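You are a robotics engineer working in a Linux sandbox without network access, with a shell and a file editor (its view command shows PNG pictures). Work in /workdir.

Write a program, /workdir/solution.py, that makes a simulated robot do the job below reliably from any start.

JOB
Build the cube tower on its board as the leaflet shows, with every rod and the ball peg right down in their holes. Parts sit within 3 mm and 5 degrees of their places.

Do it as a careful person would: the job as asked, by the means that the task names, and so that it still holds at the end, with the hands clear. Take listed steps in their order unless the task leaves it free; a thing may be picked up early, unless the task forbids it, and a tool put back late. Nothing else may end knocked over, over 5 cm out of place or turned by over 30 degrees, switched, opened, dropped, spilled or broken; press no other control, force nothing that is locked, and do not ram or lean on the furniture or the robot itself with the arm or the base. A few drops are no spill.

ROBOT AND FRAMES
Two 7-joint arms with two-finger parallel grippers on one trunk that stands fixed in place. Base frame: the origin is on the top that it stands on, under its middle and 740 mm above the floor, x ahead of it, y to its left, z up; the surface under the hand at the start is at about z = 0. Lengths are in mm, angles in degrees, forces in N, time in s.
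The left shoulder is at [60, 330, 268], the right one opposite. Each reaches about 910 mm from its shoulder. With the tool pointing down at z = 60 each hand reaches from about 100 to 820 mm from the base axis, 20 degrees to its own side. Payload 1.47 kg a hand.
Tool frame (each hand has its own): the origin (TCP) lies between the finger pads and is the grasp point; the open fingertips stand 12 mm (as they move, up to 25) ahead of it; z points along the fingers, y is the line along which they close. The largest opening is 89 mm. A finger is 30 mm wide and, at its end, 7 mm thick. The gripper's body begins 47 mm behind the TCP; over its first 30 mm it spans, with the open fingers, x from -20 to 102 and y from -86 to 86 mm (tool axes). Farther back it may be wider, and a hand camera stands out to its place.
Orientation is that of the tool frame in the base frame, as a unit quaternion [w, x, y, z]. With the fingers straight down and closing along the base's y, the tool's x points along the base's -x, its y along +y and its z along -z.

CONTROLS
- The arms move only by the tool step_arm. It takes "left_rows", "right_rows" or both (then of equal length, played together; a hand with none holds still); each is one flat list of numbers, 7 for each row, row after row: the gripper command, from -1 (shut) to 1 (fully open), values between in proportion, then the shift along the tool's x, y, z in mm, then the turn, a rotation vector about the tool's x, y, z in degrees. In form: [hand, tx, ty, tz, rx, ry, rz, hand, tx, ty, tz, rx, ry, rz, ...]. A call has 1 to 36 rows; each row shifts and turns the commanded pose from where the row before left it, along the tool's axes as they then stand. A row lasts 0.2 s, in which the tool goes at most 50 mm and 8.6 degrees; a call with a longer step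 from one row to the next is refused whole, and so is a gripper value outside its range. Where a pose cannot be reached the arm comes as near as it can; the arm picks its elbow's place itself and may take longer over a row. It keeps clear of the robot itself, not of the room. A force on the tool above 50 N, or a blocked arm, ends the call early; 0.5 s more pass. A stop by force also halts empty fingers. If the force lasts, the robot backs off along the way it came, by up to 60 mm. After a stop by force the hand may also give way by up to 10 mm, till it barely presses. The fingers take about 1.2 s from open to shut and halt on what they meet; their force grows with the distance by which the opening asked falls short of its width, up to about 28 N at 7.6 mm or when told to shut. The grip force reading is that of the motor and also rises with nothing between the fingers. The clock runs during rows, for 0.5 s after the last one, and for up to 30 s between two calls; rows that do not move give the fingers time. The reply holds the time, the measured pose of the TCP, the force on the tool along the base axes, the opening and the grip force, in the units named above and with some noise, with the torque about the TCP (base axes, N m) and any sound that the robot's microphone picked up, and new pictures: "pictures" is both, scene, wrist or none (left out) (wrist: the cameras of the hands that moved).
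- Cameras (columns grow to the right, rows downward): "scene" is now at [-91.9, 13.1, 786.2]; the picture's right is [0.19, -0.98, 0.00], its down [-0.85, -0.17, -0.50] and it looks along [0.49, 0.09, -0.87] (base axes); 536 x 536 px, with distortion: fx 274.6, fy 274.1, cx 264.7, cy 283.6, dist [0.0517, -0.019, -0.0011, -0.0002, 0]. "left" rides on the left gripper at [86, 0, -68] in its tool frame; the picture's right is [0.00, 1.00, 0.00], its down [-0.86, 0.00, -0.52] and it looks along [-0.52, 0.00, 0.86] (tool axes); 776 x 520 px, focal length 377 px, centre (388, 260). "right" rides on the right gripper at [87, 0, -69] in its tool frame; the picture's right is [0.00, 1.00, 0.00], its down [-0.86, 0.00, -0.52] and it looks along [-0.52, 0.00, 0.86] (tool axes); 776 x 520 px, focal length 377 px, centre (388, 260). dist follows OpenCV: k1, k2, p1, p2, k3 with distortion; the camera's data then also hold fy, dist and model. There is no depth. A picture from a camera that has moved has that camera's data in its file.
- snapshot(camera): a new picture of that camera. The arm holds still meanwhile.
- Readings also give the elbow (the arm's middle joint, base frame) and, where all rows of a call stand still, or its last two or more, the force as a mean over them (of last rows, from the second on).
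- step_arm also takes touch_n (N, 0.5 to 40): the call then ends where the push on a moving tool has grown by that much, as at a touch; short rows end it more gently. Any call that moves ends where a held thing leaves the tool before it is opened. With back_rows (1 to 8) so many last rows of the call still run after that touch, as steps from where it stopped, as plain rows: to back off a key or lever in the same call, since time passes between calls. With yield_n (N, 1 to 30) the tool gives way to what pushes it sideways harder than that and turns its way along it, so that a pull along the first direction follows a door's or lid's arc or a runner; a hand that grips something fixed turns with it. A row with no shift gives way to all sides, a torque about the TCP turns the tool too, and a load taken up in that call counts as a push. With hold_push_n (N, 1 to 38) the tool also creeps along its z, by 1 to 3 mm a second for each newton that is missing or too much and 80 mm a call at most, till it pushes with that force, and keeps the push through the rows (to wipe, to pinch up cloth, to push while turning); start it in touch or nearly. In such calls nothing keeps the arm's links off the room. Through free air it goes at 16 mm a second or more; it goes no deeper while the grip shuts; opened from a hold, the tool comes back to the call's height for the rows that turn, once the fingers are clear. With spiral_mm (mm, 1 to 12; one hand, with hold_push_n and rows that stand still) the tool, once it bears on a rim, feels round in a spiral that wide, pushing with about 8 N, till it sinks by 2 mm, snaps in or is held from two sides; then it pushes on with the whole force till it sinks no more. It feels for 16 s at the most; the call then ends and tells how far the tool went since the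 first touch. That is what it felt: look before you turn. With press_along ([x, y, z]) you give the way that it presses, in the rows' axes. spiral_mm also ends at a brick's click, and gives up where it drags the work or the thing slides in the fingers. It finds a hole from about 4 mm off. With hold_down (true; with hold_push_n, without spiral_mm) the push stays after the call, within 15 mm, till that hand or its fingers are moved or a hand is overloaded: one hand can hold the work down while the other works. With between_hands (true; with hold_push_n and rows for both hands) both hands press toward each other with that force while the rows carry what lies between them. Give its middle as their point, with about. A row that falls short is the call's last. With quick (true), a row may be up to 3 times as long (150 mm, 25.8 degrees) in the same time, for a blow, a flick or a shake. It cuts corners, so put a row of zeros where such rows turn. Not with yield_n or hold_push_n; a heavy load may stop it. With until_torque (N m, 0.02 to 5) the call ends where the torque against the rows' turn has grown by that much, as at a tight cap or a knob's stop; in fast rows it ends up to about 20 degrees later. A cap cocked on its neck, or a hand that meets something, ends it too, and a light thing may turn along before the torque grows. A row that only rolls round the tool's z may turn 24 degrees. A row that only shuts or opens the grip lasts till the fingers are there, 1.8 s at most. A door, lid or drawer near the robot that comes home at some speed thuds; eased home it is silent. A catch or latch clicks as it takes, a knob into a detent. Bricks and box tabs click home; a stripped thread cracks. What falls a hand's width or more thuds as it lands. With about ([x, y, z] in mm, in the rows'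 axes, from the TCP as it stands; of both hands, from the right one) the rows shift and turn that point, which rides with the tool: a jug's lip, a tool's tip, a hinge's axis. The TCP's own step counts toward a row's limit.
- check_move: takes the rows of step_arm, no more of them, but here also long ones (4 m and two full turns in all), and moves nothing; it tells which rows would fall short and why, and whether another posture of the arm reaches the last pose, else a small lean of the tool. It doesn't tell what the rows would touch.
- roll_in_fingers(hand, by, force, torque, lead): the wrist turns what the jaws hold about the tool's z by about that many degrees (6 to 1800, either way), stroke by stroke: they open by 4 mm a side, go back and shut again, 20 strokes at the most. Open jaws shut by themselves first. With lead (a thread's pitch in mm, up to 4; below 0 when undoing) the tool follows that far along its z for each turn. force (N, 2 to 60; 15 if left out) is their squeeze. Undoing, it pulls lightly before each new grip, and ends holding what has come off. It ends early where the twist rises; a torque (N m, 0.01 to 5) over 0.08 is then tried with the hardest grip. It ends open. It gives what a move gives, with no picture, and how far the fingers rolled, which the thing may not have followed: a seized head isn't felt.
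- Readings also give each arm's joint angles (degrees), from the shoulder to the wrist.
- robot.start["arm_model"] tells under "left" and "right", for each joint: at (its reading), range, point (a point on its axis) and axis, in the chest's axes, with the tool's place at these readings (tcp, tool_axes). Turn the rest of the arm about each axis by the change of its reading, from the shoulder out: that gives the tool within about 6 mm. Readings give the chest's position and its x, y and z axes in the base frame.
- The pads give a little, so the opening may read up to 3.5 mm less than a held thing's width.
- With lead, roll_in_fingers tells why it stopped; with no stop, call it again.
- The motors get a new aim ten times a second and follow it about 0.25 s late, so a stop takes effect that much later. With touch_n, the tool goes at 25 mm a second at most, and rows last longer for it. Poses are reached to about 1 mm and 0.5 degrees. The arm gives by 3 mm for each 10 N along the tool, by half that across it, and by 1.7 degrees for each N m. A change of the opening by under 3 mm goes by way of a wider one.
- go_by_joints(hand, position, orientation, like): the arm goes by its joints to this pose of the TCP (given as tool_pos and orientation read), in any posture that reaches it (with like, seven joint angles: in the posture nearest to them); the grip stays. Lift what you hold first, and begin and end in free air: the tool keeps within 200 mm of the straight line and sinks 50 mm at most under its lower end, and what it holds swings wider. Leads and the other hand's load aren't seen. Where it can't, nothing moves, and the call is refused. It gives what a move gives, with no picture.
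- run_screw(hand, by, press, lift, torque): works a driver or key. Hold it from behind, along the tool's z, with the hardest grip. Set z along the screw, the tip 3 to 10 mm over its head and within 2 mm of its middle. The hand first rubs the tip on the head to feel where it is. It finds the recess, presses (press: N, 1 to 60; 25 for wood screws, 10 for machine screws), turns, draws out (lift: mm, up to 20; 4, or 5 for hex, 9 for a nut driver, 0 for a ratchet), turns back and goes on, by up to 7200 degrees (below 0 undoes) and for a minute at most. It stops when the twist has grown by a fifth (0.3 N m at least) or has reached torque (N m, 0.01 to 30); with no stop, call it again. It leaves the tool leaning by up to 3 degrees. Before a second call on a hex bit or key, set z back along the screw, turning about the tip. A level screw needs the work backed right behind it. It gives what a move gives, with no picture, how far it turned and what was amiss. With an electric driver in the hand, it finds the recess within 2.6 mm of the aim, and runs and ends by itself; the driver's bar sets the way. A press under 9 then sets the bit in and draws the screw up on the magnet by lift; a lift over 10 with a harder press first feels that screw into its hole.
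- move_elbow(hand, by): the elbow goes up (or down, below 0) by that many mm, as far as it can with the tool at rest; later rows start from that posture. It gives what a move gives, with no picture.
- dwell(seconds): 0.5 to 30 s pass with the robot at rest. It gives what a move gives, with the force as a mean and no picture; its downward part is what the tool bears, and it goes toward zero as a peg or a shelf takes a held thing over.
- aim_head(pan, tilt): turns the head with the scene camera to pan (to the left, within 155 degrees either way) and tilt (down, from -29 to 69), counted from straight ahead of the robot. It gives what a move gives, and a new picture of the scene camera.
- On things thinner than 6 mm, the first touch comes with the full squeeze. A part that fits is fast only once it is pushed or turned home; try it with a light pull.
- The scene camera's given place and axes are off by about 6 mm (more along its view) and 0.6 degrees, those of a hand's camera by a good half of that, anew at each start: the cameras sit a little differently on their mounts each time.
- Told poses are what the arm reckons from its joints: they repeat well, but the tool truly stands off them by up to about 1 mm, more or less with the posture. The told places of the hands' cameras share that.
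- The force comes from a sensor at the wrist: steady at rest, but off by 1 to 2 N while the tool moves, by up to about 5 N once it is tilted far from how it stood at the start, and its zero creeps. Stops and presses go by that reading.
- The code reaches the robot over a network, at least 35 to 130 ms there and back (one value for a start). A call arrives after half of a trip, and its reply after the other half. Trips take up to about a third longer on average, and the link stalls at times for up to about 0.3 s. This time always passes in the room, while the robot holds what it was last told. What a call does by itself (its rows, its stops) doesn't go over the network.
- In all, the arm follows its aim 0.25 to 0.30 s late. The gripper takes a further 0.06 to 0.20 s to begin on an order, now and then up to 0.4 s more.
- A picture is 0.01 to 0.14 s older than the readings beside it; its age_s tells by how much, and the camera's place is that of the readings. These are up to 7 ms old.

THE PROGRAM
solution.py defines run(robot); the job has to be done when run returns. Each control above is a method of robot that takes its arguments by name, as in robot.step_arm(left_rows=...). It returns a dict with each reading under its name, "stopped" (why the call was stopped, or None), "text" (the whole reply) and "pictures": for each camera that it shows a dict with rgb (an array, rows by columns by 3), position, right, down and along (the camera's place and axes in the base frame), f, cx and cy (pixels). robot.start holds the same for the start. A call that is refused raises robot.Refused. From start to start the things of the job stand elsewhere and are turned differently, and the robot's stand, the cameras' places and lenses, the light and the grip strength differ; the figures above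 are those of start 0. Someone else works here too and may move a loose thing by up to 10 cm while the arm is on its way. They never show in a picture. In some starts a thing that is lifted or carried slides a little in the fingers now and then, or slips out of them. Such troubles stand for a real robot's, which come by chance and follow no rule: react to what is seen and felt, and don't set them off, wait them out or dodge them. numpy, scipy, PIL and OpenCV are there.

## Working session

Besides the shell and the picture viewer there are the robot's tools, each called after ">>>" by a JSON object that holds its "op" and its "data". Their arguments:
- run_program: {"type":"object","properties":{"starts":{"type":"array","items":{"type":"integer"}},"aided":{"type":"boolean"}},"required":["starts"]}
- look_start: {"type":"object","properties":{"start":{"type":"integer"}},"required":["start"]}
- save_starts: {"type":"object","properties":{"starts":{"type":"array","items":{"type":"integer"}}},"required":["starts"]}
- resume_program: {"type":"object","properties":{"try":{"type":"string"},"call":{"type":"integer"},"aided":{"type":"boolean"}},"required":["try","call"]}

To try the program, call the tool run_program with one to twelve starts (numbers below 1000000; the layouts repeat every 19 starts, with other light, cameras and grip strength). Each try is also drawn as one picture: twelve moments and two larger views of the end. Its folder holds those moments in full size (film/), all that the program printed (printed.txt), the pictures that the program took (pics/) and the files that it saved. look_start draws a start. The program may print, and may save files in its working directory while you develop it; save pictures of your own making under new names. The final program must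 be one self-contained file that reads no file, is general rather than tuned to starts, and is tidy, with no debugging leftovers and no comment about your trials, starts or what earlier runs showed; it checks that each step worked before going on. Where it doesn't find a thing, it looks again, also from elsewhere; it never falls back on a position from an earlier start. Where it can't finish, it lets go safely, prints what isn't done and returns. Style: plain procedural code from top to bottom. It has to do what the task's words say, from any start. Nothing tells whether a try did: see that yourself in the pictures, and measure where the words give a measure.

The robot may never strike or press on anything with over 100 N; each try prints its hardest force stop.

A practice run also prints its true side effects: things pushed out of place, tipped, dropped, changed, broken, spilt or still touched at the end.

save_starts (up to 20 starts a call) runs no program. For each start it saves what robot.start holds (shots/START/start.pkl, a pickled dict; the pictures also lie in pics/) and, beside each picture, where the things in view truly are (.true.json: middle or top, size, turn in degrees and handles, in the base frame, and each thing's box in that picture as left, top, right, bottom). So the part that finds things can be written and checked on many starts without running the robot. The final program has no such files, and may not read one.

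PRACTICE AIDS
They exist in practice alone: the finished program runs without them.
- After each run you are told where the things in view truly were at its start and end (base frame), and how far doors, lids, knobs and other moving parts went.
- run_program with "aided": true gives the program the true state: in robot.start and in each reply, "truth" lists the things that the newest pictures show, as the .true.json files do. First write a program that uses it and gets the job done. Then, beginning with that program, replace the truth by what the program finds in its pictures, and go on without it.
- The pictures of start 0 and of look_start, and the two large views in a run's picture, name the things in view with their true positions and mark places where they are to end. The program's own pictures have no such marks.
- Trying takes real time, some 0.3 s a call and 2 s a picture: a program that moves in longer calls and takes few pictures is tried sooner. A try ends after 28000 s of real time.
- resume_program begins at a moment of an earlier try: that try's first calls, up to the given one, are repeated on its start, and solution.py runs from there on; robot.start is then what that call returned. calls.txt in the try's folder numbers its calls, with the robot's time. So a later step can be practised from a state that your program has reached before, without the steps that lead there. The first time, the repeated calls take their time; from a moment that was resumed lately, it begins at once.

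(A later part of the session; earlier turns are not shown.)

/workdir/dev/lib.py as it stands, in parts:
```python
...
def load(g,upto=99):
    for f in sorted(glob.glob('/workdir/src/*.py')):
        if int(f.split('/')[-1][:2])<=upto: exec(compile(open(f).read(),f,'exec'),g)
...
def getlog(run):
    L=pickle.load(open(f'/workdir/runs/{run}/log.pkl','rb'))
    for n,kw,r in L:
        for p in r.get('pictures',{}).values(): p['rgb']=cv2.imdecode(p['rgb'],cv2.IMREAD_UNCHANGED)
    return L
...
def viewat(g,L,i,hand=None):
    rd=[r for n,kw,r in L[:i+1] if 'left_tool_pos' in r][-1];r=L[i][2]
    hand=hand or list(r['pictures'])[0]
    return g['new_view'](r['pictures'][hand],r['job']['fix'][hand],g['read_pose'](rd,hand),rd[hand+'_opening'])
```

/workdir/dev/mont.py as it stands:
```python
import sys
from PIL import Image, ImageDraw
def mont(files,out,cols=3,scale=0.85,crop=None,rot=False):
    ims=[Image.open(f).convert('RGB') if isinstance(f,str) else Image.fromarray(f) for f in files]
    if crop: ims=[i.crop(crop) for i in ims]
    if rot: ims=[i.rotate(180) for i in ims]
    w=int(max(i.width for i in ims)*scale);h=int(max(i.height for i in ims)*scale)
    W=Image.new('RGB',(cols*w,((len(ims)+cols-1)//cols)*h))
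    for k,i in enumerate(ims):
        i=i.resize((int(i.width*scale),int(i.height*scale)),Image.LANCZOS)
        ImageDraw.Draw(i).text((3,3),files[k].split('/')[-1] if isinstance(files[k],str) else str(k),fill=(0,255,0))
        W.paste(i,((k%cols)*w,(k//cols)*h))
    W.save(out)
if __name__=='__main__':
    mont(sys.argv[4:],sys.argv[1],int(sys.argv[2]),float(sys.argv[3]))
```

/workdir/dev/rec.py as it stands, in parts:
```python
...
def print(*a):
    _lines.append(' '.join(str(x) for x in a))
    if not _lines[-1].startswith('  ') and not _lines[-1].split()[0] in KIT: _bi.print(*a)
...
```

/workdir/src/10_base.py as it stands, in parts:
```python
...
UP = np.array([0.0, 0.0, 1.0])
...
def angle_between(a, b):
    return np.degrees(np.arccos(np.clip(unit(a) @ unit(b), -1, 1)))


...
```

```bash
cd /workdir; cat src/70_grasp.py src/80_build.py; cat dev/lib.py dev/rec.py dev/build.py dev/show.py dev/exp4.py
```

```text
# ---------------------------------------------------------------- choosing a grasp

LEANS = (0, -12, 12, -24, 24, -36, -48)
FINGER_LEVEL = {"rod": -3.0, "peg": -12.0, "cube": -10.0, "red": -10.0, "brown": -10.0}
TURNS = {"rod": 18, "peg": 18, "cube": 4, "red": 2, "brown": 2}  # in how many ways it looks alike


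def grip_on(kind, lean):
    """The tool's pose in a part's frame, with the fingers' lowest corner at FINGER_LEVEL."""
    rise = 10 * np.cos(np.radians(lean)) + 15 * abs(np.sin(np.radians(lean)))
    return pointing_down(UP * (FINGER_LEVEL[kind] + rise), 0, lean) @ pose((0, 0, -15))


def alike(kind, T):
    return [T @ pose(turn=UP * yaw) for yaw in np.arange(TURNS[kind]) * 360 / TURNS[kind]]


def best_station(job, hand, kind, places, grip, blocks):
    """Of these poses of a part, the one at which a hand with this grip has most room.

    The hand has to get there from above and back. Gives the cost, the part's pose, the
    opening of the fingers and the posture at HOVER above it; or None.
    """
    options = []
    for place, play in product(places, (16, 8)):
        tool, opening = place @ grip, WIDTH[kind] + play
        column = np.array([shifted(tool, UP * height) for height in (0, 6, 14, 25, 38, HOVER)])
        room = hand_gaps(column, opening, blocks).min(0)
        if room.min() >= 0:
            twist = abs((heading(np.cross(tool[:3, 1], -UP)) - bearing(job, hand, tool[:3, 3]) + 180) % 360 - 180)
            cost = 4 * max(0, 6 - room[2:].min()) + (16 - play) + 0.03 * twist
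            options.append((cost, place, opening))
    best = None
    for cost, place, opening in sorted(options, key=lambda option: option[0]):
        if best is not None and cost > best.cost - 4:
            break
        poses = [shifted(place @ grip, UP * height) for height in (HOVER, HOVER / 2, 0)]
        posture, effort = best_posture(job, hand, poses, opening, blocks)
        if posture is not None and (best is None or cost + effort < best.cost):
            best = SimpleNamespace(cost=cost + effort, place=place, opening=opening, posture=posture)
    return best


def plan_grasp(job, item, slot, hands=HANDS):
    """The hand and grip with which a part is best taken up and put in its slot, or None."""
    best = None
    hands = sorted(hands, key=lambda hand: np.linalg.norm(job.arm[hand].shoulder - item.T[:3, 3]))
    for lean, hand in product(LEANS, hands):
        cost = 0.6 * abs(lean) + 8 * hands.index(hand)
        if best is not None and cost > best.cost - 4:
            continue
        grip, blocks = grip_on(item.kind, lean), obstacles(job, hand, item, other_arm=job.busy == hand)
        own = [(T, half, rounding, -3.0) for T, half, rounding, _ in blocks_of(item)]
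        take = best_station(job, hand, item.kind, alike(item.kind, item.T), grip, blocks + own)
        if take is None or best is not None and cost + take.cost > best.cost:
            continue
        put = best_station(job, hand, item.kind, alike(item.kind, slot.T), grip, blocks)
        if put is not None and (best is None or cost + take.cost + put.cost < best.cost):
            best = SimpleNamespace(cost=cost + take.cost + put.cost, hand=hand, lean=lean, grip=grip,
                                   take=take, put=put, item=item)
    return best


def choose_part(job, slot):
    """A grasp on a part for this slot; those near the tower go first, while it is still low."""
    def order(item):
        return getattr(item, "failures", 0), np.linalg.norm(item.T[:2, 3] - job.board.T[:2, 3])

    plans = []
    for item in sorted(loose(job, slot.kind), key=order):
        plan = plan_grasp(job, item, slot)
        if plan is not None:
            if plan.cost < 45:
                return plan
            plans.append(plan)
    return min(plans, key=lambda plan: (order(plan.item)[0], plan.cost), default=None)


def slots_of(job):
    """The leaflet's places, in order, each with its kind of part and its pose."""
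    foot = shifted(job.board.T, -UP * BOARD_HALF[2])
    return [thing(kind, foot @ pose((x, y, height), (0, 0, direction)))
            for kind, places, height, direction in STEPS for x, y in places]


# ---------------------------------------------------------------- taking up and putting in

def nearest_alike(kind, T, like):
    """Of the poses in which a part at T looks the same, the one that is turned least from like."""
    if kind not in CUBES:
        return shifted(like, T[:3, 3] - like[:3, 3])
    return min(alike(kind, T), key=lambda other: np.linalg.norm(turn_between(other, like)))


def take(job, plan):
    """Takes a part up, after a close look at it and at what lies round it."""
    hand, item, arm = plan.hand, plan.item, job.arm[plan.hand]
    set_grip(job, hand, plan.take.opening)
    travel(job, hand, shifted(plan.take.place @ plan.grip, UP * HOVER), plan.take.posture)
    update(job, mask_leaflet(job, hand_view(job, hand)), item.T[:3, 3])
    if not known(job.things, item):
        raise Trouble("the %s is no longer where it was" % NAMES[item.kind])
    place = nearest_alike(item.kind, item.T, plan.take.place)
    goal = place @ plan.grip
    column = np.array([shifted(goal, UP * height) for height in (0, 12, 25, HOVER)])
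    if distance(place, plan.take.place) > 12 \
            or hand_gaps(column, arm.opening, obstacles(job, hand, item)).min() < -1.2:
        raise Trouble("things round the %s have moved" % NAMES[item.kind])
    glide(job, hand, shifted(goal, UP * (HOVER - 5)))
    if glide(job, hand, goal, pace=5, touch_n=6):
        raise Trouble("the fingers met something on their way to the %s" % NAMES[item.kind])
    set_grip(job, hand, 0.0)
    if not -3.5 < opening_now(job, hand) - WIDTH[item.kind] < 1.5:
        set_grip(job, hand, plan.take.opening)
        raise Trouble("the fingers did not close on the %s" % NAMES[item.kind])
    slack = apply(inverse(tool_pose(job, hand)), place[:3, 3]) - inverse(plan.grip)[:3, 3]
    arm.load = thing(item.kind, shifted(inverse(plan.grip), slack * (1, 0, 1)))
    forget(job, item)
    glide(job, hand, shifted(goal, UP * 16), pace=6)
    glide(job, hand, shifted(goal, UP * HOVER), pace=15)


def check_load(job, hand, view):
    """Measures how the held part sits in the fingers, in case it has slid."""
    load = job.arm[hand].load
    spread = [2, 0.3, 3, 0.7, 3, 0.5] if load.kind in CUBES else [0.3, 0.3, 4, 0.5, 0.5, 0.01]
    held = thing(load.kind, view.tool @ load.T)
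    fits = [refine(thing(load.kind, shifted(held.T, -UP * sunk)), [view], spread, 4) for sunk in (0, 5, 10)]
    fit = max(fits, key=lambda fit: fit.support - 0.01 * distance(fit.T, held.T))
    moved = inverse(held.T) @ fit.T
    print("   load", moved[:3, 3].round(1), turn_between(np.eye(4), moved).round(1), [round(f.support, 2) for f in fits])
    if fit.support > 0.5:
        load.T = inverse(view.tool) @ (fit.T if load.kind in CUBES else shifted(held.T, UP * (fit.T - held.T)[2, 3]))


def move_tower(job, old, new):
    """Notes that the whole tower has slid on the table, so that a part of it went from old to new."""
    turn = pose(turn=UP * turn_between(old, new)[2])
    slide = shifted(turn, (new[:3, 3] - apply(turn, old[:3, 3])) * (1, 1, 0))
    for item in [job.board] + job.built + job.slots:
        item.T = slide @ item.T


def locate_tower(job):
    """Measures anew where the board stands, from above."""
    board = job.board
    layers = [("wood", patch(87, 87, 20, hollow=16), 1), ("wood", patch(104, 104, 10, hollow=8), -1)]
    for turn in (0, 80, -80):
        views = look_down(job, job.busy, board.T[:3, 3], 330 + job.slots[0].T[2, 3], turn)
        if views:
            found = match(views, around(board.T[:2, 3], 130), 2, heading(board.T[:3, 0]) + np.arange(-40, 41, 2), layers)
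            for _, T in peaks(found, 0.3, most=1):
                fit = refine(thing("board", shifted(T, UP * BOARD_HALF[2])), views, LEVEL, 5)
                print("   tower", fit.T[:3, 3].round(1), heading(fit.T[:3, 0]), fit.support)
                move_tower(job, board.T, fit.T)
                return


def seat_of(job, place, kind, view):
    """The pose at which a part fits the tower as it stands in this view; None if that is unclear."""
    ends = [-50, 50] if kind in ("red", "brown") else [0]
    wanted, found = apply(place, np.outer(ends, (1, 0, 0))), []
    carriers = [job.board] + [item for item in job.built if item.kind in CUBES]
    for point in wanted:
        def off(item):
            return np.linalg.norm(holes_of(item)[:, :2] - point[:2], axis=1)

        carrier = [item for item in carriers if off(item).min() < 12][-1]
        for reach in (3, 8):
            fit = refine(carrier, [view], [reach / 2, reach / 2, 0.7, 0.4, 0.4, reach / 4], reach, screens(job, carrier))
            hole = holes_of(fit)[off(carrier).argmin()]
            print("   seat", (hole - point)[:2].round(1), round(fit.support, 2), round(fit.share, 2))
            if fit.support > 0.5:
                found.append(hole)
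                break
    if len(found) < len(wanted):
        return None
    turn = heading(found[-1] - found[0]) - heading(wanted[-1] - wanted[0]) if len(ends) > 1 else 0
    seat = shifted(place @ pose(turn=UP * turn), (np.mean(found, 0) - place[:3, 3]) * (1, 1, 0))
    if distance(seat, place) > 2.5:
        move_tower(job, place, seat)
    return seat


def lower(job, hand, place):
    """Lowers the held part till it bears firmly, giving way where a chamfer leads it sideways.

    Gives how high over place the part has come to rest.
    """
    arm = job.arm[hand]
    goal = place @ inverse(arm.load.T)
    glide(job, hand, shifted(goal, UP * 18))
    free = force(job, hand)
    glide(job, hand, shifted(goal, -UP * 3), pace=2.5, touch_n=5)
    for _ in range(16):
        push, height = force(job, hand) - free, (tool_pose(job, hand) - goal)[2, 3]
        print("      %.1f" % height, push.round(1))
        sideways = np.linalg.norm(push[:2]) > 2.5
        if push[2] > 6 and not sideways or height < -6:
            break
        step = np.clip(0.13 * push * (1, 1, 0), -0.6, 0.6) * sideways - 1.3 * UP * (push[2] <= 6)
        glide(job, hand, shifted(arm.aim, step))
    return height


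def put_in(job, hand, slot):
    """Puts the held part into its slot and lets go; gives the pose at which it is left."""
    arm, kind = job.arm[hand], slot.kind
    put = best_station(job, hand, kind, alike(kind, slot.T), inverse(arm.load.T), obstacles(job, hand))
    if put is None:
        raise Trouble("no room to put the %s in as it is held" % NAMES[kind])
    travel(job, hand, shifted(put.place @ inverse(arm.load.T), UP * 28), put.posture)
    place = put.place
    for aside in ((0, 0, 0), (0, 0, 0), (2.5, 0, 0), (-2.5, 0, 0), (0, 2.5, 0), (0, -2.5, 0)):
        view = hand_view(job, hand)
        check_load(job, hand, view)
        place = seat_of(job, place, kind, view)
        if place is None:
            locate_tower(job)
            raise Trouble("the tower is not where it was")
        height = lower(job, hand, place @ pose(aside))
        if -6 <= height < 4.5:
            arm.load = None
            set_grip(job, hand, put.opening)
            glide(job, hand, shifted(arm.aim, UP * 50), pace=12)
            return place
        glide(job, hand, shifted(arm.aim, UP * (28 - height)), pace=6)
    raise Trouble("the %s does not go into its place" % NAMES[kind])


def confirm(job, hand, slot, place):
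    """Looks at the part that was just put in, and counts it as built if it sits right."""
    item = thing(slot.kind, place)
    spread = [1.5, 1.5, 2, 1.5, 1.5, 1.5] if slot.kind in CUBES else [0.5, 0.5, 2, 1, 1, 0.01]
    fit = refine(item, [hand_view(job, hand)], spread, 3, screens(job, item))
    print("   built", (fit.T[:3, 3] - slot.T[:3, 3]).round(1), turn_between(place, fit.T).round(1), round(fit.support, 2), round(fit.share, 2))
    if fit.support < 0.45:
        raise Trouble("the %s is not in its place" % NAMES[slot.kind])
    job.built.append(fit if slot.kind in CUBES else item)


def back_off(job):
    """After a trouble: notes a part that is gone from the fingers, and lifts the hand clear."""
    hand = job.busy
    arm, where = job.arm[hand], tool_pose(job, hand)[:3, 3]
    if arm.load is not None and opening_now(job, hand) < WIDTH[arm.load.kind] - 5:
        arm.load = None
    if hand_gaps(arm.aim[None], arm.opening, obstacles(job, hand), arm.load).min() < 15:
        glide(job, hand, shifted(arm.aim, UP * HOVER), pace=10)
    if not all_found(job):
        if arm.load is None:
            set_grip(job, hand, 89.0)
        search(job, where)


def fill(job, slot):
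    """Fills one slot of the tower, trying again after each trouble."""
    for _ in range(4):
        plan = None
        try:
            if job.arm[job.busy].load is None:
                plan = choose_part(job, slot)
                if plan is not None and plan.hand != job.busy:
                    take_turn(job, plan.hand)
                    plan = plan_grasp(job, plan.item, slot, [plan.hand])
                if plan is None:
                    raise Trouble("no %s within reach" % NAMES[slot.kind])
                print(slot.kind, plan.hand, plan.lean, plan.item.T[:3, 3].round(1), job.reading["t"])
                take(job, plan)
            confirm(job, job.busy, slot, put_in(job, job.busy, slot))
            return
        except Trouble as trouble:
            print("Trying again:", trouble)
            if plan is not None:
                plan.item.failures = getattr(plan.item, "failures", 0) + 1
            back_off(job)
    raise Trouble("a %s could not be put in" % NAMES[slot.kind])


def run(robot):
    job = SimpleNamespace(robot=robot, reading=robot.start, things=[], built=[], unseen=[], busy=None,
                          board=None, arm={hand: new_arm(robot.start, hand) for hand in HANDS})
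    try:
        learn_table(job)
        job.slots = slots_of(job)
        while job.slots:
            fill(job, job.slots[0])
            job.slots.pop(0)
    except Trouble as trouble:
        print("Not finished:", trouble)
    park(job, job.busy)
import glob,pickle,json,sys,numpy as np,cv2
sys.path.insert(0,'/workdir/dev')
from mont import mont
def source(upto=99):
    return ''.join(open(f).read() for f in sorted(glob.glob('/workdir/src/*.py')) if int(f.split('/')[-1][:2])<=upto)
def load(g,upto=99):
    for f in sorted(glob.glob('/workdir/src/*.py')):
        if int(f.split('/')[-1][:2])<=upto: exec(compile(open(f).read(),f,'exec'),g)
def shot(i): return pickle.load(open(f'/workdir/shots/{i}/start.pkl','rb'))
def truth(i):
    return json.load(open(f'/workdir/shots/{i}/pics/000_scene.true.json'))['things']
def getlog(run):
    L=pickle.load(open(f'/workdir/runs/{run}/log.pkl','rb'))
    for n,kw,r in L:
        for p in r.get('pictures',{}).values(): p['rgb']=cv2.imdecode(p['rgb'],cv2.IMREAD_UNCHANGED)
    return L
def getviews(run): return pickle.load(open(f'/workdir/runs/{run}/views.pkl','rb'))
import os
def surveys(): return sorted([d for d in os.listdir('/workdir/runs') if os.path.exists(f'/workdir/runs/{d}/views.pkl') and d!='005_start1'],key=lambda d:int(d.split('start')[1])%19)
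def startno(run): return int(run.split('start')[1])
def draw(g,view,items,scale=1,col=(0,255,0)):
    im=view.raw['rgb'].copy();im[view.clear<0.5]=im[view.clear<0.5]*0.6+np.array([0,0,80])
    im=cv2.resize(im,None,fx=scale,fy=scale,interpolation=cv2.INTER_CUBIC)
    for it in items:
        if it.kind=='leaflet': continue
        P=g['apply'](it.T,g['outline'](it.kind,g['apply'](g['inverse'](it.T),view.T[:3,3]))[0])
        P=P[~g['hidden'](P,view.T[:3,3],g['blocks_of'](it),-1.6)]
        for p in (g['project'](view,P)+.5)*scale-.5:
            if abs(p).max()<5000: cv2.circle(im,tuple(np.int32(p*4)),3,col,-1,shift=2)
    return im
def alltruth(run):
    i=startno(run)%19;out=[]
    for f in glob.glob(f'/workdir/shots/{i}/pics/*.true.json'):
        for t in json.load(open(f))['things']:
            if not any(t['name']==o['name'] and t['centre']==o['centre'] for o in out): out.append(t)
    return out
KN={'tower board':'board','rod rack':'rack','red three-cube link':'red','brown two-cube link':'brown','brown cube':'cube','yellow ball peg':'peg','silver rod':'rod'}
def jobat(g,L,i):
    """Rebuilds the job as it was after call i."""
    from types import SimpleNamespace as NS
    st=L[i][2]['job'];rd=[r for n,kw,r in L[:i+1] if 'left_tool_pos' in r][-1]
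    job=NS(robot=None,reading=rd,things=[g['thing'](k,T.copy()) for k,T in st['things']],built=[g['thing'](k,T.copy()) for k,T in st['built']],unseen=[],busy=st.get('busy'),wall=st['wall'],arm={h:g['new_arm'](L[0][2],h) for h in g['HANDS']})
    job.board=[t for t in job.things if t.kind=='board'][0]
    for h,a in job.arm.items():
        a.camera_fix=st['fix'][h];a.aim=g['read_pose'](rd,h);a.opening=st['opening'][h] if 'opening' in st else rd[h+'_opening']
        a.load=st['load'][h] and g['thing'](*st['load'][h])
    racks=[t for t in job.things if t.kind=='rack']
    for t in job.things:
        if t.kind=='rod' and racks:
            t.rack=min(racks,key=lambda r:g['distance'](r.T,t.T));t.hole=int(np.linalg.norm(g['apply'](t.rack.T,g['RACK_HOLES'])-t.T[:3,3],axis=1).argmin())
    job.slots=g['slots_of'](job)[len(job.built):]
    return job
def viewat(g,L,i,hand=None):
    rd=[r for n,kw,r in L[:i+1] if 'left_tool_pos' in r][-1];r=L[i][2]
    hand=hand or list(r['pictures'])[0]
    return g['new_view'](r['pictures'][hand],r['job']['fix'][hand],g['read_pose'](rd,hand),rd[hand+'_opening'])

# ======== dev recorder
import pickle as _pickle, time as _time, traceback as _tb, builtins as _bi
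_lines=[]
def print(*a):
    _lines.append(' '.join(str(x) for x in a))
    if not _lines[-1].startswith('  ') and not _lines[-1].split()[0] in KIT: _bi.print(*a)
class _Rec:
    def __init__(s,robot):
        s.job=None;s._r=robot;s.start=robot.start;s.Refused=robot.Refused;s.log=[('start',{},s._slim(robot.start))]
    def _slim(s,r):
        d=dict(r)
        if 'pictures' in d:
            d['pictures']={k:{**p,'rgb':cv2.imencode('.png',p['rgb'])[1]} for k,p in d['pictures'].items()}
        return d
    def _state(s):
        j=s.job
        return dict(things=[(i.kind,i.T.copy()) for i in j.things],built=[(i.kind,i.T.copy()) for i in j.built],wall=getattr(j,'wall',None),
                    fix={h:a.camera_fix for h,a in j.arm.items()},load={h:a.load and (a.load.kind,a.load.T.copy()) for h,a in j.arm.items()},
                    aim={h:a.aim.copy() for h,a in j.arm.items()},opening={h:a.opening for h,a in j.arm.items()},busy=j.busy,line=len(_lines))
    def __getattr__(s,name):
        f=getattr(s._r,name)
        def call(**kw):
            try: r=f(**kw)
            except s.Refused as e:
                s.log.append((name,kw,{'refused':str(e)}));raise
            s.log.append((name,kw,s._slim(r)));s.log[-1][2]['where']=[fr.name for fr in _tb.extract_stack()[:-1]]
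            if s.job is not None: s.log[-1][2]['job']=s._state()
            return r
        return call
_run=run
_learn=learn_table
def learn_table(job):
    job.robot.job=job;_learn(job)
def run(robot):
    rec=_Rec(robot);t=_time.time()
    try: _run(rec)
    finally:
        _pickle.dump(rec.log,open('log.pkl','wb'))
        open('lines.txt','w').write('\n'.join(_lines)+'\n')
        print('real %.0f s, cpu %.0f s, calls %d'%(_time.time()-t,_time.process_time(),len(rec.log)))
import sys
from lib import source
s=source()
for f in sys.argv[1:]: s+='\n'+open('/workdir/dev/'+f).read()
compile(s,'s','exec')
open('/workdir/solution.py','w').write(s.rstrip('\n')+'\n')
from lib import *
load(globals())
L=getlog(sys.argv[1]);a,b=int(sys.argv[2]),int(sys.argv[3])
for i,(n,kw,r) in list(enumerate(L))[a:b]:
    h='left' if 'left_rows' in kw else 'right' if 'right_rows' in kw else kw.get('hand')
    w='/'.join(x for x in r.get('where',[])[6:] if x not in('run','glide','swing'))
    if h and 'refused' not in r:
        print(i,r['t'],w,h,r[h+'_tool_pos'],np.round(r[h+'_joint angles']).astype(int).tolist(),r[h+'_opening'],r[h+'_force'],r['stopped'] or '',[ (k,r[k]) for k in r if 'reach' in k] or '')
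    else: print(i,n,w,r.get('refused',''))

def run(robot):
    job = SimpleNamespace(robot=robot, reading=robot.start, things=[], built=[], unseen=[], busy=None,
                          board=None, arm={hand: new_arm(robot.start, hand) for hand in HANDS})
    learn_table(job)
    job.slots = slots_of(job)
    rng=np.random.default_rng(int(abs(robot.start['left_joint angles'][0])*10+abs(job.board.T[0,3])*100))
    for kind in ('rod','rod','rod','brown','rod','red','rod','cube','rod','peg','red','rod','brown','red'):
        try:
            slot=job.slots[0] if kind=='rod' else [s for s in job.slots if s.kind==kind][0]
            plan=choose_part(job,slot)
            if plan is None: continue
            take_turn(job,plan.hand);plan=plan_grasp(job,plan.item,slot,[plan.hand]);hand=plan.hand
            take(job,plan)
            arm=job.arm[hand];src=arm.aim.copy();share=rng.choice([0,0.3,0.6,0.9]);z=rng.uniform(src[2,3],230)
            p=src[:3,3]+(job.board.T[:3,3]-src[:3,3])*share;p[2]=z
            if share>0 or rng.random()<0.5:
                goal=shifted(src,p-src[:3,3])
                go_to_any(job,hand,[goal]+[shifted(goal,UP*k) for k in (30,60)])
            where=arm.aim[:3,3].copy();arm.load=None
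            set_grip(job,hand,89.0)
            print('dropped',kind,where.round(),'call',len(robot.log))
            for reach,turn in ((280,0),(300,90),(300,-90)):
                look_down(job,hand,where*(1,1,0),reach,turn)
        except Trouble as e:
            print('T',e)
            try:
                job.arm[job.busy].load=None;set_grip(job,job.busy,60.0);glide(job,job.busy,shifted(job.arm[job.busy].aim,UP*60))
            except Trouble: pass
    for hand in HANDS: survey(job,hand)
```

View /workdir/start0/pics/000_scene.png

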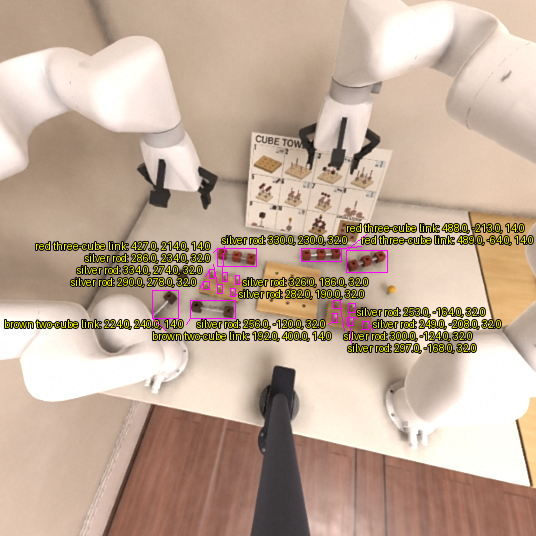

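```bash
cd /workdir/dev; python3 build.py; cat > /tmp/a.py <<'E'
import pickle,glob,collections,re
c=collections.Counter()
for f in sorted(glob.glob('/workdir/runs/00[2-9]*/log.pkl')):
    L=pickle.load(open(f,'rb'))
    for i,(n,kw,r) in enumerate(L):
        s=r.get('stopped') or r.get('refused')
        if s and 'as much as was asked' not in s:
            h='left' if 'left_rows' in kw else 'right' if 'right_rows' in kw else kw.get('hand')
            print(f.split('/')[-2],i,n,s[:200],r.get(h+'_opening'))
E
python3 /tmp/a.py; head -40 ../runs/008_start35/lines.txt; cat t_fall.py mk_fallen.py
```

```text
rod left 0 [231.4  18.   31. ] 57.0
   load [0.1 0.2 1.4] [-0.2 -0.5 -0. ] [np.float64(0.97), np.float64(0.53), np.float64(0.4)]
   seat [0.1 0.2] 0.99 1.0
      8.8 [0.  0.5 0.4]
      8.6 [-0.2  1.1  2.1]
      5.9 [0. 0. 0.]
      5.1 [ 0.2 -0.1 -0.2]
      3.7 [ 0.1  0.1 -0.2]
      2.5 [ 0.   0.1 -0.3]
      1.3 [ 0.   0.1 -0.3]
      0.3 [ 0.1  0.2 -0.3]
      0.3 [-1.2  1.9  4.2]
      0.3 [-1.8  2.7  6.1]
      0.3 [-1.7  2.8  6.2]
      0.3 [-0.5  2.1  5.7]
      0.2 [-1.   1.4  6.9]
   built [0.1 0.2 0.3] [-0.3 -0.   0. ] 0.89 1.0
rod right 24 [ 227.1 -279.4   31.5] 94.8
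   load [0.3 0.2 1.8] [-0.3 -0.5 -0. ] [np.float64(0.89), np.float64(0.36), np.float64(0.47)]
   seat [-0.5 -0.2] 0.76 1.0
      10.1 [-0.4  0.   0.7]
      9.9 [-1.1 -0.2  3.3]
      9.7 [-2.  -0.8  5.9]
      9.2 [-2.9 -1.2  8.9]
      9.1 [-2.7  0.1  8.3]
      8.9 [-1.7 -1.7  8.2]
   load [-0.2  0.3 -1.9] [ 0.4  0.4 -0. ] [np.float64(0.72), np.float64(0.78), np.float64(0.55)]
   seat [0.3 0.1] 0.77 0.92
      8.1 [-0.4  0.2  0.8]
      7.9 [-1.4 -0.4  3. ]
      7.6 [-2.4 -0.6  5.3]
      7.3 [-3.1 -0.9  8.3]
      7.1 [-3.2 -1.5  8.7]
      7.0 [-2.7 -1.4  8.2]
      7.0 [-1.8 -0.3  7.5]
   load [0.3 0.3 1.7] [-0.1 -0.5 -0. ] [np.float64(0.82), np.float64(0.41), np.float64(0.55)]
   seat [-0.4 -0.1] 0.75 1.0
      10.8 [-0.4 -0.2  0.8]
      10.7 [-0.9 -0.3  2.6]
      10.4 [-3.3  0.   6.1]
from lib import *
import time,copy
load(globals());G=globals()
D=pickle.load(open('fallen.pkl','rb'))
sel=[int(a) for a in sys.argv[1:]] or range(len(D));crops=[];found={}
for k,d in enumerate(D):
    if k and D[k-1]['run']!=d['run']: found={}
    if k not in sel: continue
    job=d['job'];kind=d['kind']
    views=[mask_leaflet(job,new_view(v.raw,inverse(v.told)@v.T,v.tool,v.opening)) for v in d['views']]
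    for e in D[:k]:
        if e['run']==d['run']:
            for f in found.get(e['call'],[]):
                c=apply(f.T,(0,0,-9*(f.kind=='peg')))
                if is_new(job,f): job.things.append(f)
    t=time.time();n=len(job.things);find_fallen(job,kind,views,d['point']);t=time.time()-t
    found[d['call']]=job.things[n:]
    fits=sorted(find_fallen.debug,key=lambda f:-f.support);txt='';shown=[]
    for f in fits:
        if any(distance(f.T,o.T)<8 for o in shown): continue
        shown.append(f)
        if len(shown)>3: break
        c=apply(f.T,(0,0,-9*(kind=='peg')));ts=[t_ for t_ in d['truth'] if KN.get(t_['name'])==kind and np.linalg.norm(t_['centre']-c)<8]
        txt+=' | %.2f %s t%d %s'%(f.support,c.round().astype(int).tolist(),angle_between(f.T[:3,2],UP),'OK %.1f t%d'%(np.linalg.norm(ts[0]['centre']-c),ts[0]['tilt']) if ts else '??')
    if kind in ('rod','peg') or 'OK' not in txt[:40]: print(k,kind,'%.0fs'%t,txt)
    im=draw(G,views[0],fits[:1]);u=np.clip(project(views[0],fits[0].T[:3,3] if fits else d['point']*(1,1,0)).astype(int),(110,110),(665,409));crops.append(im[u[1]-110:u[1]+110,u[0]-110:u[0]+110])
mont(crops,'../v/a.png',8,0.9)
# collects, for each drop, the three views and the truth of everything that is not at home
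from lib import *
load(globals());G=globals()
out=[]
for run_ in sys.argv[1:]:
    L=getlog(run_)
    for line_ in open(f'../runs/{run_}/lines.txt'):
        if not line_.startswith('dropped'): continue
        kind=line_.split()[1];c=int(line_.split()[-1])
        p=np.array([float(x) for x in line_.split('[')[1].split(']')[0].split()])
        snaps=[i for i in range(c,min(c+14,len(L))) if L[i][0]=='snapshot' and 'look_down' in L[i][2]['where'] and 'survey' not in L[i][2]['where']][:3]
        if not snaps: continue
        tr=[]
        for s in snaps:
            for t in L[s][2]['truth']:
                if not any(t['name']==o['name'] and np.linalg.norm(np.subtract(t['centre'],o['centre']))<3 for o in tr): tr.append(t)
        job=jobat(G,L,snaps[0])
        for a in job.arm.values(): a.load=None
        out.append(dict(run=run_,call=c,kind=kind,point=p,job=job,truth=tr,views=[viewat(G,L,s) for s in snaps]))
        for v in out[-1]['views']: v.rgb=None;v.clear=None
pickle.dump(out,open('fallen.pkl','wb'));print(len(out))Traceback (most recent call last):
  File "/tmp/a.py", line 5, in <module>
    for i,(n,kw,r) in enumerate(L):
          ^^^^^^^^
ValueError: not enough values to unpack (expected 3, got 2)
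```

```bash
cd /workdir/dev; sed -i 's/for i,(n,kw,r) in enumerate(L):/for i,(n,kw,r) in enumerate(e if len(e)==3 else (e[0],{},e[1]) for e in L):/' /tmp/a.py; python3 /tmp/a.py; cat > t_ins.py <<'E'
import sys,glob,re
for f in sorted(sum([glob.glob('/workdir/runs/%s*/lines.txt'%a) for a in sys.argv[1:]],[])):
    out=[];cur=None
    for l in open(f):
        w=l.split()
        if not w: continue
        if w[0] in('rod','brown','red','cube','peg') and not l.startswith(' '): cur=[w[0][:2]+w[1][0].upper()+w[2],[]];out.append(cur)
        elif w[0]=='load' and cur: cur[1].append([])
        elif l.startswith('      ') and cur and cur[1]: cur[1][-1].append(float(w[0]))
    print(f.split('/')[-2],' '.join('%s:%s'%(n,'/'.join('%.0f(%d)'%(a[-1],len(a)) if a else '-' for a in t)) for n,t in out))
E
python3 t_ins.py 008; sed -n 40,75p ../runs/008_start35/lines.txt
```

```text
008_start31 roR0:-0(5) roL0:-0(13) roR0:0(6) roL0:-1(4) brL0:-2(4) brL0:-1(3) roL0:-1(11) roL0:-2(4) roL0:-2(3) roR0:0(4) reL0:-1(3) reR0:-0(4) roL0:-1(3) roR0:-0(2) reR0:-0(2) roL12:-1(2) cuL12:-2(3) peL0:-2(4)
008_start32 roR0:0(6) roR0:0(12) roR0:-0(12) roR0:-0(13) brL0:-1(2) brL0:-1(2) roR-12:0(4) roR0:-0(2) roR0:-1(3) roR0:-1(3) reL0:-1(3) reR0:-0(2) roR12:-1(3) roL12:-2(3) reL-12:-1(2) roR0:-0(3) cuL0: cuL0:-2(4) peR0:-4(5)
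008_start33 roL0:8(5)/-0(15) roR0:-0(15) roR0:0(6) roL0:-0(13) brL0:-1(3) brR24:
008_start35 roL0:0(13) roR24:9(6)/7(7)/9(13)/-0(10) roL0:-0(6) roL0:-1(6) brL0:0(4) brL0:0(4) roL0:-0(3) roR24:-0(4) roL0:-0(4) roL0:-0(2) reR0:-1(3) reR0:-1(4) roL12:-1(2) roR0:-1(3) reR0:-1(3) roL-12:-0(3) cuL0:-2(3) peR0:-3(4)
008_start36 roL12:8(7)/8(7)/11(5)/-1(5) roL0:0(14) roL12:0(12) roL12:0(15) brL0:0(4) brL0:0(2) roL0:-0(3) roR24:0(3) roL24:-1(4) roR0:-0(2) reR0:-0(2) reR0:-0(4) roL24:-1(3) roL0:-0(3) reR0:-1(3) roL12:-1(2) cuL0:-2(4) peR0:-2(4)
008_start37 roR0:-0(13) roL0:1(6) roR0:-1(14) roL0:0(6) brL0:-1(3) brL0:-1(3) roR0:-1(3) roL0:-1(3) roR0:-1(2) roL0:0(2) reR0:-0(2) reR0:-1(4) roR12:-1(3) roR0:-1(3) reR0:-1(2) roL-12:-1(2) cuL0:-2(4) peR12:-2(3)
      10.4 [-3.3  0.   6.1]
      10.2 [-2.2 -0.4  5.3]
      9.9 [-2.9 -0.9  8.4]
      9.8 [-2.8 -1.1  8.2]
      9.7 [-2.6  0.4  8.6]
      9.7 [-2.6 -1.   8.8]
      9.5 [-2.8 -1.2  8.8]
      9.4 [-0.8 -1.4  5.2]
      9.3 [-1.9 -2.3 10.6]
      8.9 [-2.1 -2.5 10.2]
      8.8 [-1.5 -0.5  7.4]
   load [ 0.3  0.2 -0. ] [-0.2 -0.6 -0. ] [np.float64(0.89), np.float64(0.41), np.float64(0.46)]
   seat [0.1 0. ] 0.79 0.94
      8.5 [-0.4 -0.2  0. ]
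      8.3 [ 1.5 -0.6  2.2]
      5.7 [ 1.1 -0.1  0.6]
      4.6 [0.8 0.  0. ]
      4.0 [ 2.3 -0.7  0.1]
      1.4 [ 0.8 -0.4  0. ]
      1.0 [ 2.3 -1.2  0.2]
      -0.2 [ 0.9 -0.5  0.2]
      -0.3 [-1.3 -1.2  5.6]
      -0.3 [-1.6 -0.1  8. ]
   built [-0.9  0.2  0.4] [ 0.2 -0.5 -0. ] 1.0 1.0
rod left 0 [249.8  58.6  30.9] 165.1
   load [ 0.1 -0.2  1.1] [-0.1 -0.5  0. ] [np.float64(1.0), np.float64(0.47), np.float64(0.43)]
   seat [-0.3  0.6] 1.0 0.86
      -0.3 [0.  0.  0.8]
      -0.3 [-0.4  0.9  2.9]
      -0.3 [-1.   1.7  5.2]
      -0.4 [-2.1  3.9  9.6]
      -0.4 [-2.   3.8  9.6]
      -0.3 [-0.7  1.6  8. ]
   built [-0.3  0.6  0.2] [-0.3  0.1 -0. ] 0.92 1.0
rod left 0 [ 241.8 -319.5   30.5] 189.0
   load [ 0.1 -0.  -0.3] [-0.  -0.3  0. ] [np.float64(1.0), np.float64(0.65), np.float64(0.49)]Traceback (most recent call last):
  File "/tmp/a.py", line 9, in <module>
    print(f.split('/')[-2],i,n,s[:200],r.get(h+'_opening'))
                                             ~^~~~~~~~~~~
TypeError: unsupported operand type(s) for +: 'NoneType' and 'str'
```

```bash
cd /workdir/dev; sed -i "s/r.get(h+'_opening')/r.get(str(h)+'_opening')/" /tmp/a.py; python3 /tmp/a.py; cat > /tmp/b.py <<'E'
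import sys;sys.path.insert(0,'/workdir/dev')
from lib import *
load(globals());G=globals()
for run_ in ('008_start35','008_start36'):
  L=getlog(run_)
  for i,(n,kw,r) in enumerate(L):
    if n=='snapshot' and 'put_in' in r['where'] and r['job']['load'][kw['camera']][0]=='rod' and len(r['job']['built'])<4:
        v=viewat(G,L,i);h=kw['camera'];held=v.tool@r['job']['load'][h][1]
        ts=[t for t in r['truth'] if t['name']=='silver rod' and np.linalg.norm(t['centre']-held[:3,3])<10]
        b=[t for t in r['truth'] if t['name']=='tower board']
        print(run_,i,h,'lean',round(angle_between(v.tool[:3,2],-UP)),'belief',held[:3,3].round(1),[(t['centre'],t.get('tilt')) for t in ts],'toolx',v.tool[:2,0].round(1),dict(r['job']['things'])['board'][:3,3].round(1),[t['centre'] for t in b])
print(ts)
E
python3 /tmp/b.py
```

```text
003_start2 19 spiral stopped in row 5 (left hand): it sank and bears again, or is held from two sides; the commanded pose is now the measured one None
004_start2 79 5at stopped in row 5 (left hand): the force on the tool passed its limit at 50 N (the readings are from after the stop); the commanded pose is now the measured one None
004_start2 104 6done stopped in row 3 (left hand): the held thing left the tool; the commanded pose is now the measured one None
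004_start2 133 goto stopped in row 9 (left hand): the arm was blocked (forearm on something outside); the commanded pose is now the measured one None
004_start2 214 lift stopped in row 6 (right hand): the held thing left the tool; the commanded pose is now the measured one None
004_start2 225 goto stopped in row 7 (left hand): the arm was blocked (forearm on something outside); the commanded pose is now the measured one None
007_start29 52 step_arm stopped in row 3 (left hand): it sank and bears again, or is held from two sides; the commanded pose is now the measured one 10.0
007_start29 89 step_arm stopped in row 3 (left hand): it sank and bears again, or is held from two sides; the commanded pose is now the measured one 10.0
007_start30 51 step_arm stopped in row 3 (right hand): it sank and bears again, or is held from two sides; the commanded pose is now the measured one 9.9
007_start30 90 step_arm stopped in row 3 (left hand): it sank and bears again, or is held from two sides; the commanded pose is now the measured one 9.9
007_start30 130 step_arm stopped in row 3 (left hand): it sank and bears again, or is held from two sides; the commanded pose is now the measured one 9.7
007_start30 153 step_arm stopped in row 3 (left hand): it sank and bears again, or is held from two sides; the commanded pose is now the measured one 9.7
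007_start30 158 step_arm stopped in row 3 (left hand): it sank and bears again, or is held from two sides; the commanded pose is now the measured one 9.7
008_start35 49 left lean 0 belief [384.9 -79.5  61.1] [([385.0, -80.0, 63.0], 0)] toolx [ 0.5 -0.9] [ 335.  -129.9   10. ] []
008_start35 77 right lean 24 belief [ 384.8 -180.5   61. ] [([386.0, -180.0, 63.0], 0)] toolx [0.9 0.3] [ 335.  -129.9   10. ] []
008_start35 86 right lean 24 belief [ 383.9 -180.    57.7] [([386.0, -179.0, 58.0], 0)] toolx [0.9 0.3] [ 335.  -129.9   10. ] []
008_start35 96 right lean 24 belief [ 383.8 -180.    57.8] [([385.0, -179.0, 60.0], 0)] toolx [0.9 0.3] [ 335.  -129.9   10. ] []
008_start35 112 right lean 24 belief [ 384.1 -179.7   58.1] [([386.0, -179.0, 58.0], 0)] toolx [0.9 0.3] [ 335.  -129.9   10. ] []
008_start35 136 left lean 0 belief [284.9 -80.4  61.1] [([285.0, -81.0, 63.0], 0)] toolx [ 0.5 -0.9] [ 335.  -129.9   10. ] []
008_start35 155 left lean 0 belief [ 285.7 -180.3   61.8] [([286.0, -181.0, 62.0], 0)] toolx [ 0.5 -0.9] [ 335.  -129.9   10. ] []
008_start36 48 left lean 12 belief [384.7 -30.6  61.4] [([385.0, -31.0, 62.0], 0)] toolx [ 0.8 -0.6] [334.7 -80.8  10. ] []
008_start36 58 left lean 12 belief [385.  -29.8  57.7] [([385.0, -30.0, 58.0], 0)] toolx [ 0.8 -0.6] [334.7 -80.8  10. ] []
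008_start36 68 left lean 12 belief [385.2 -30.2  57.9] [([386.0, -30.0, 58.0], 0)] toolx [ 0.8 -0.6] [334.7 -80.8  10. ] []
008_start36 76 left lean 12 belief [387.4 -32.4  57. ] [([388.0, -33.0, 58.0], 0)] toolx [ 0.8 -0.6] [334.7 -80.8  10. ] []
008_start36 94 left lean 0 belief [ 385.4 -131.1   60.9] [([385.0, -131.0, 61.0], 0)] toolx [ 0.5 -0.9] [334.7 -80.8  10. ] []
008_start36 121 left lean 12 belief [283.8 -31.7  61.1] [([283.0, -31.0, 62.0], 0)] toolx [ 0.5 -0.8] [334.7 -80.8  10. ] []
008_start36 147 left lean 12 belief [ 285.2 -130.8   60.9] [([285.0, -130.0, 62.0], 0)] toolx [ 0.5 -0.8] [334.7 -80.8  10. ] []
[{'name': 'silver rod', 'centre': [285.0, -130.0, 62.0], 'size': [10.0, 10.0, 48.0], 'yaw': -120.0, 'tilt': 0, 'foot_top_z': [38.0, 86.0]}]
```

```bash
cd /workdir/dev; sed -n 1,36p ../runs/008_start36/lines.txt | cut -c1-50; sed -n 1,26p ../runs/008_start33/lines.txt | cut -c1-50; python3 show.py 008_start36 48 86 | cut -c1-150
```

```text
rod left 12 [ 184.2 -222.    31.4] 58.4
   load [ 0.3 -0.2  0.3] [-0.2 -0.8  0. ] [np.floa
   seat [0.8 0. ] 0.94 1.0
      8.4 [-0.2  0.5  0.2]
      8.3 [-0.8  1.   2.5]
      8.2 [-1.2  1.8  4.7]
      8.1 [-2.3  2.6  7. ]
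      8.0 [-2.4  2.6  6.9]
      8.0 [-2.4  2.6  6.9]
      7.9 [-0.8  2.2  6.2]
   load [ 0.2 -0.4  0. ] [-0.1 -0.6  0. ] [np.floa
   seat [-0.3  0.1] 0.92 1.0
      8.6 [0.3 0.6 0.4]
      8.5 [-0.1  1.1  2.7]
      8.3 [-0.8  1.9  4.8]
      8.3 [-2.   2.7  7.3]
      8.2 [-1.9  2.7  7.1]
      8.1 [-2.   2.8  6.9]
      8.1 [-0.6  2.1  6.7]
   load [0.2 0.  0.1] [-0.1 -0.6 -0. ] [np.float64
   seat [ 0. -0.] 0.92 1.0
      10.7 [0.  0.2 0.8]
      10.7 [-0.5  0.4  2.7]
      10.7 [-1.2  0.9  4.8]
      10.6 [-2.5  1.3  8.5]
      10.7 [-1.   0.9  7.7]
   load [ 0.3 -0.1  0. ] [-0.1 -0.7 -0. ] [np.floa
   seat [ 0.4 -0.1] 0.92 1.0
      -0.5 [ 0.2 -0.1  0.5]
      -0.6 [-0.5  0.5  2.4]
      -0.6 [-1.8  2.   6.8]
      -0.6 [-1.7  1.9  6.7]
      -0.6 [-1.6  1.9  6.7]
   built [ 0.7 -0.2  0.2] [-0.3 -0.4 -0. ] 0.89 1.
rod left 0 [291.5 122.7  30.7] 115.7
   load [ 0.1 -0.5  0.4] [ 0.3 -0.7  0. ] [np.floa
rod left 0 [339.7  63.4  30.9] 59.0
   load [ 0.1 -0.9 -0.2] [-0.  -0.5  0. ] [np.floa
   seat [-0.2  0.3] 0.97 0.95
      8.2 [-0.1  0.2  0. ]
      8.2 [-0.4  0.8  2.4]
      8.0 [-1.1  1.7  4.2]
      7.7 [-1.9  2.4  6.5]
      7.6 [-0.9  2.3  6.2]
   load [ 0.1 -0.7  0.6] [-0.  -0.6  0. ] [np.floa
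   seat [-0.2  0. ] 0.96 0.91
      8.7 [0.  0.1 0.5]
      8.6 [-0.4  0.9  2.7]
      8.4 [-0.8  1.7  4.6]
      8.2 [-1.6  2.5  7. ]
      8.2 [-0.5  2.5  6.4]
      8.1 [0.  2.1 3.4]
      3.4 [0.7 0.1 0.2]
      2.2 [0.5 0.1 0. ]
      1.2 [ 0.3  0.2 -0.2]
      -0.0 [ 0.4  0.3 -0.2]
      -0.4 [-0.3  0.8  2.5]
      -0.4 [-0.9  1.4  4.5]
      -0.5 [-2.7  3.2  8.6]
      -0.5 [-1.4  3.1  8.1]
      -0.5 [-0.9  1.5  7.7]
   built [-0.6  0.2  0.2] [-0.5  0.4  0. ] 0.95 1.
48 snapshot put_in/hand_view 
49 76.6 put_in/lower left [387.1, -33.1, 75.0] [46, 24, 1, 110, 1, 58, 7] 10.1 [0.1, 0.3, 0.0]  
50 78.5 put_in/lower left [387.5, -32.3, 65.7] [46, 25, 1, 111, 1, 56, 7] 10.1 [-0.1, 0.8, 0.2] stopped in row 6 (left hand): the force on the tool ch
51 79.4 put_in/lower left [387.6, -32.3, 65.6] [46, 25, 1, 111, 1, 56, 7] 10.1 [-0.7, 1.3, 2.5]  
52 80.4 put_in/lower left [387.7, -32.2, 65.5] [46, 25, 1, 111, 1, 57, 7] 10.1 [-1.1, 2.1, 4.7]  
53 81.4 put_in/lower left [387.7, -32.2, 65.4] [46, 25, 1, 111, 1, 57, 7] 10.1 [-2.2, 2.9, 7.0]  
54 82.4 put_in/lower left [387.7, -32.1, 65.3] [46, 25, 1, 111, 1, 57, 7] 10.1 [-2.3, 2.9, 6.9]  
55 83.4 put_in/lower left [387.6, -32.1, 65.3] [46, 25, 1, 111, 1, 57, 7] 10.1 [-2.3, 2.9, 6.9]  
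56 84.3 put_in/lower left [387.4, -32.0, 65.2] [46, 25, 1, 111, 1, 56, 7] 10.1 [-0.7, 2.5, 6.2]  
57 85.9 put_in left [387.3, -31.7, 82.0] [46, 23, 1, 110, 1, 59, 7] 10.1 [-0.2, 0.5, -0.3]  
58 snapshot put_in/hand_view 
59 87.0 put_in/lower left [387.3, -32.0, 75.4] [46, 24, 1, 111, 1, 58, 7] 10.1 [-0.1, 0.3, -0.2]  
60 88.9 put_in/lower left [387.3, -32.5, 65.8] [46, 25, 1, 111, 1, 56, 7] 10.1 [0.2, 0.9, 0.2] stopped in row 6 (left hand): the force on the tool cha
61 89.8 put_in/lower left [387.4, -32.5, 65.7] [46, 25, 2, 111, 1, 56, 7] 10.1 [-0.2, 1.4, 2.5]  
62 90.8 put_in/lower left [387.6, -32.3, 65.5] [46, 25, 1, 111, 1, 57, 7] 10.1 [-0.9, 2.2, 4.6]  
63 91.8 put_in/lower left [387.6, -32.3, 65.5] [46, 25, 2, 111, 1, 57, 7] 10.1 [-2.1, 3.0, 7.1]  
64 92.8 put_in/lower left [387.6, -32.3, 65.4] [46, 25, 2, 111, 1, 57, 7] 10.1 [-2.0, 3.0, 6.9]  
65 93.8 put_in/lower left [387.6, -32.2, 65.3] [46, 25, 2, 111, 1, 57, 7] 10.1 [-2.1, 3.1, 6.7]  
66 94.8 put_in/lower left [387.3, -32.1, 65.3] [46, 25, 1, 111, 1, 56, 7] 10.1 [-0.7, 2.4, 6.5]  
67 96.3 put_in left [387.5, -32.1, 82.1] [46, 23, 2, 110, 1, 59, 7] 10.1 [0.0, 0.3, -0.3]  
68 snapshot put_in/hand_view 
69 97.5 put_in/lower left [389.6, -34.4, 75.5] [46, 24, 2, 110, 1, 58, 7] 10.1 [-0.1, 0.4, -0.3]  
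70 99.2 put_in/lower left [389.8, -34.9, 67.8] [46, 25, 2, 110, 1, 57, 7] 10.1 [-0.1, 0.6, 0.5] stopped in row 6 (left hand): the force on the tool ch
71 100.2 put_in/lower left [389.9, -35.0, 67.8] [46, 25, 2, 110, 1, 57, 7] 10.1 [-0.6, 0.8, 2.4]  
72 101.1 put_in/lower left [390.1, -35.2, 67.8] [46, 25, 2, 110, 1, 57, 7] 10.1 [-1.3, 1.3, 4.5]  
73 102.1 put_in/lower left [390.2, -35.2, 67.7] [46, 25, 2, 110, 1, 57, 7] 10.1 [-2.6, 1.7, 8.2]  
74 103.1 put_in/lower left [390.1, -35.2, 67.8] [46, 25, 2, 110, 1, 57, 7] 10.1 [-1.1, 1.3, 7.4]  
75 104.5 put_in left [389.7, -34.3, 81.1] [46, 24, 2, 110, 1, 59, 7] 10.1 [0.2, 0.3, -0.3]  
76 snapshot put_in/hand_view 
77 105.6 put_in/lower left [386.2, -31.5, 75.0] [46, 23, 2, 111, 1, 58, 7] 10.1 [0.1, 0.3, 0.1]  
78 108.2 put_in/lower left [387.1, -31.7, 56.6] [46, 25, 2, 111, 1, 55, 7] 10.1 [0.3, 0.2, 0.6] stopped in row 10 (left hand): the force on the tool c
79 109.2 put_in/lower left [387.2, -31.8, 56.5] [46, 25, 2, 111, 1, 55, 7] 10.1 [-0.4, 0.8, 2.5]  
80 110.2 put_in/lower left [387.4, -32.0, 56.5] [46, 26, 2, 111, 1, 55, 7] 10.1 [-1.7, 2.3, 6.9]  
81 111.2 put_in/lower left [387.5, -32.0, 56.5] [46, 26, 2, 111, 1, 55, 7] 10.1 [-1.6, 2.2, 6.8]  
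82 112.1 put_in/lower left [387.5, -32.0, 56.5] [46, 26, 2, 111, 1, 55, 7] 10.1 [-1.5, 2.2, 6.8]  
83 113.9 put_in/set_grip left [387.4, -31.9, 56.5] [46, 26, 2, 111, 1, 55, 7] 25.7 [0.0, 0.4, -0.4]  
84 115.7 put_in left [386.3, -31.4, 104.4] [45, 21, 2, 110, 1, 62, 7] 25.7 [0.0, 0.1, -0.3]  
85 snapshot confirm/hand_view 
```

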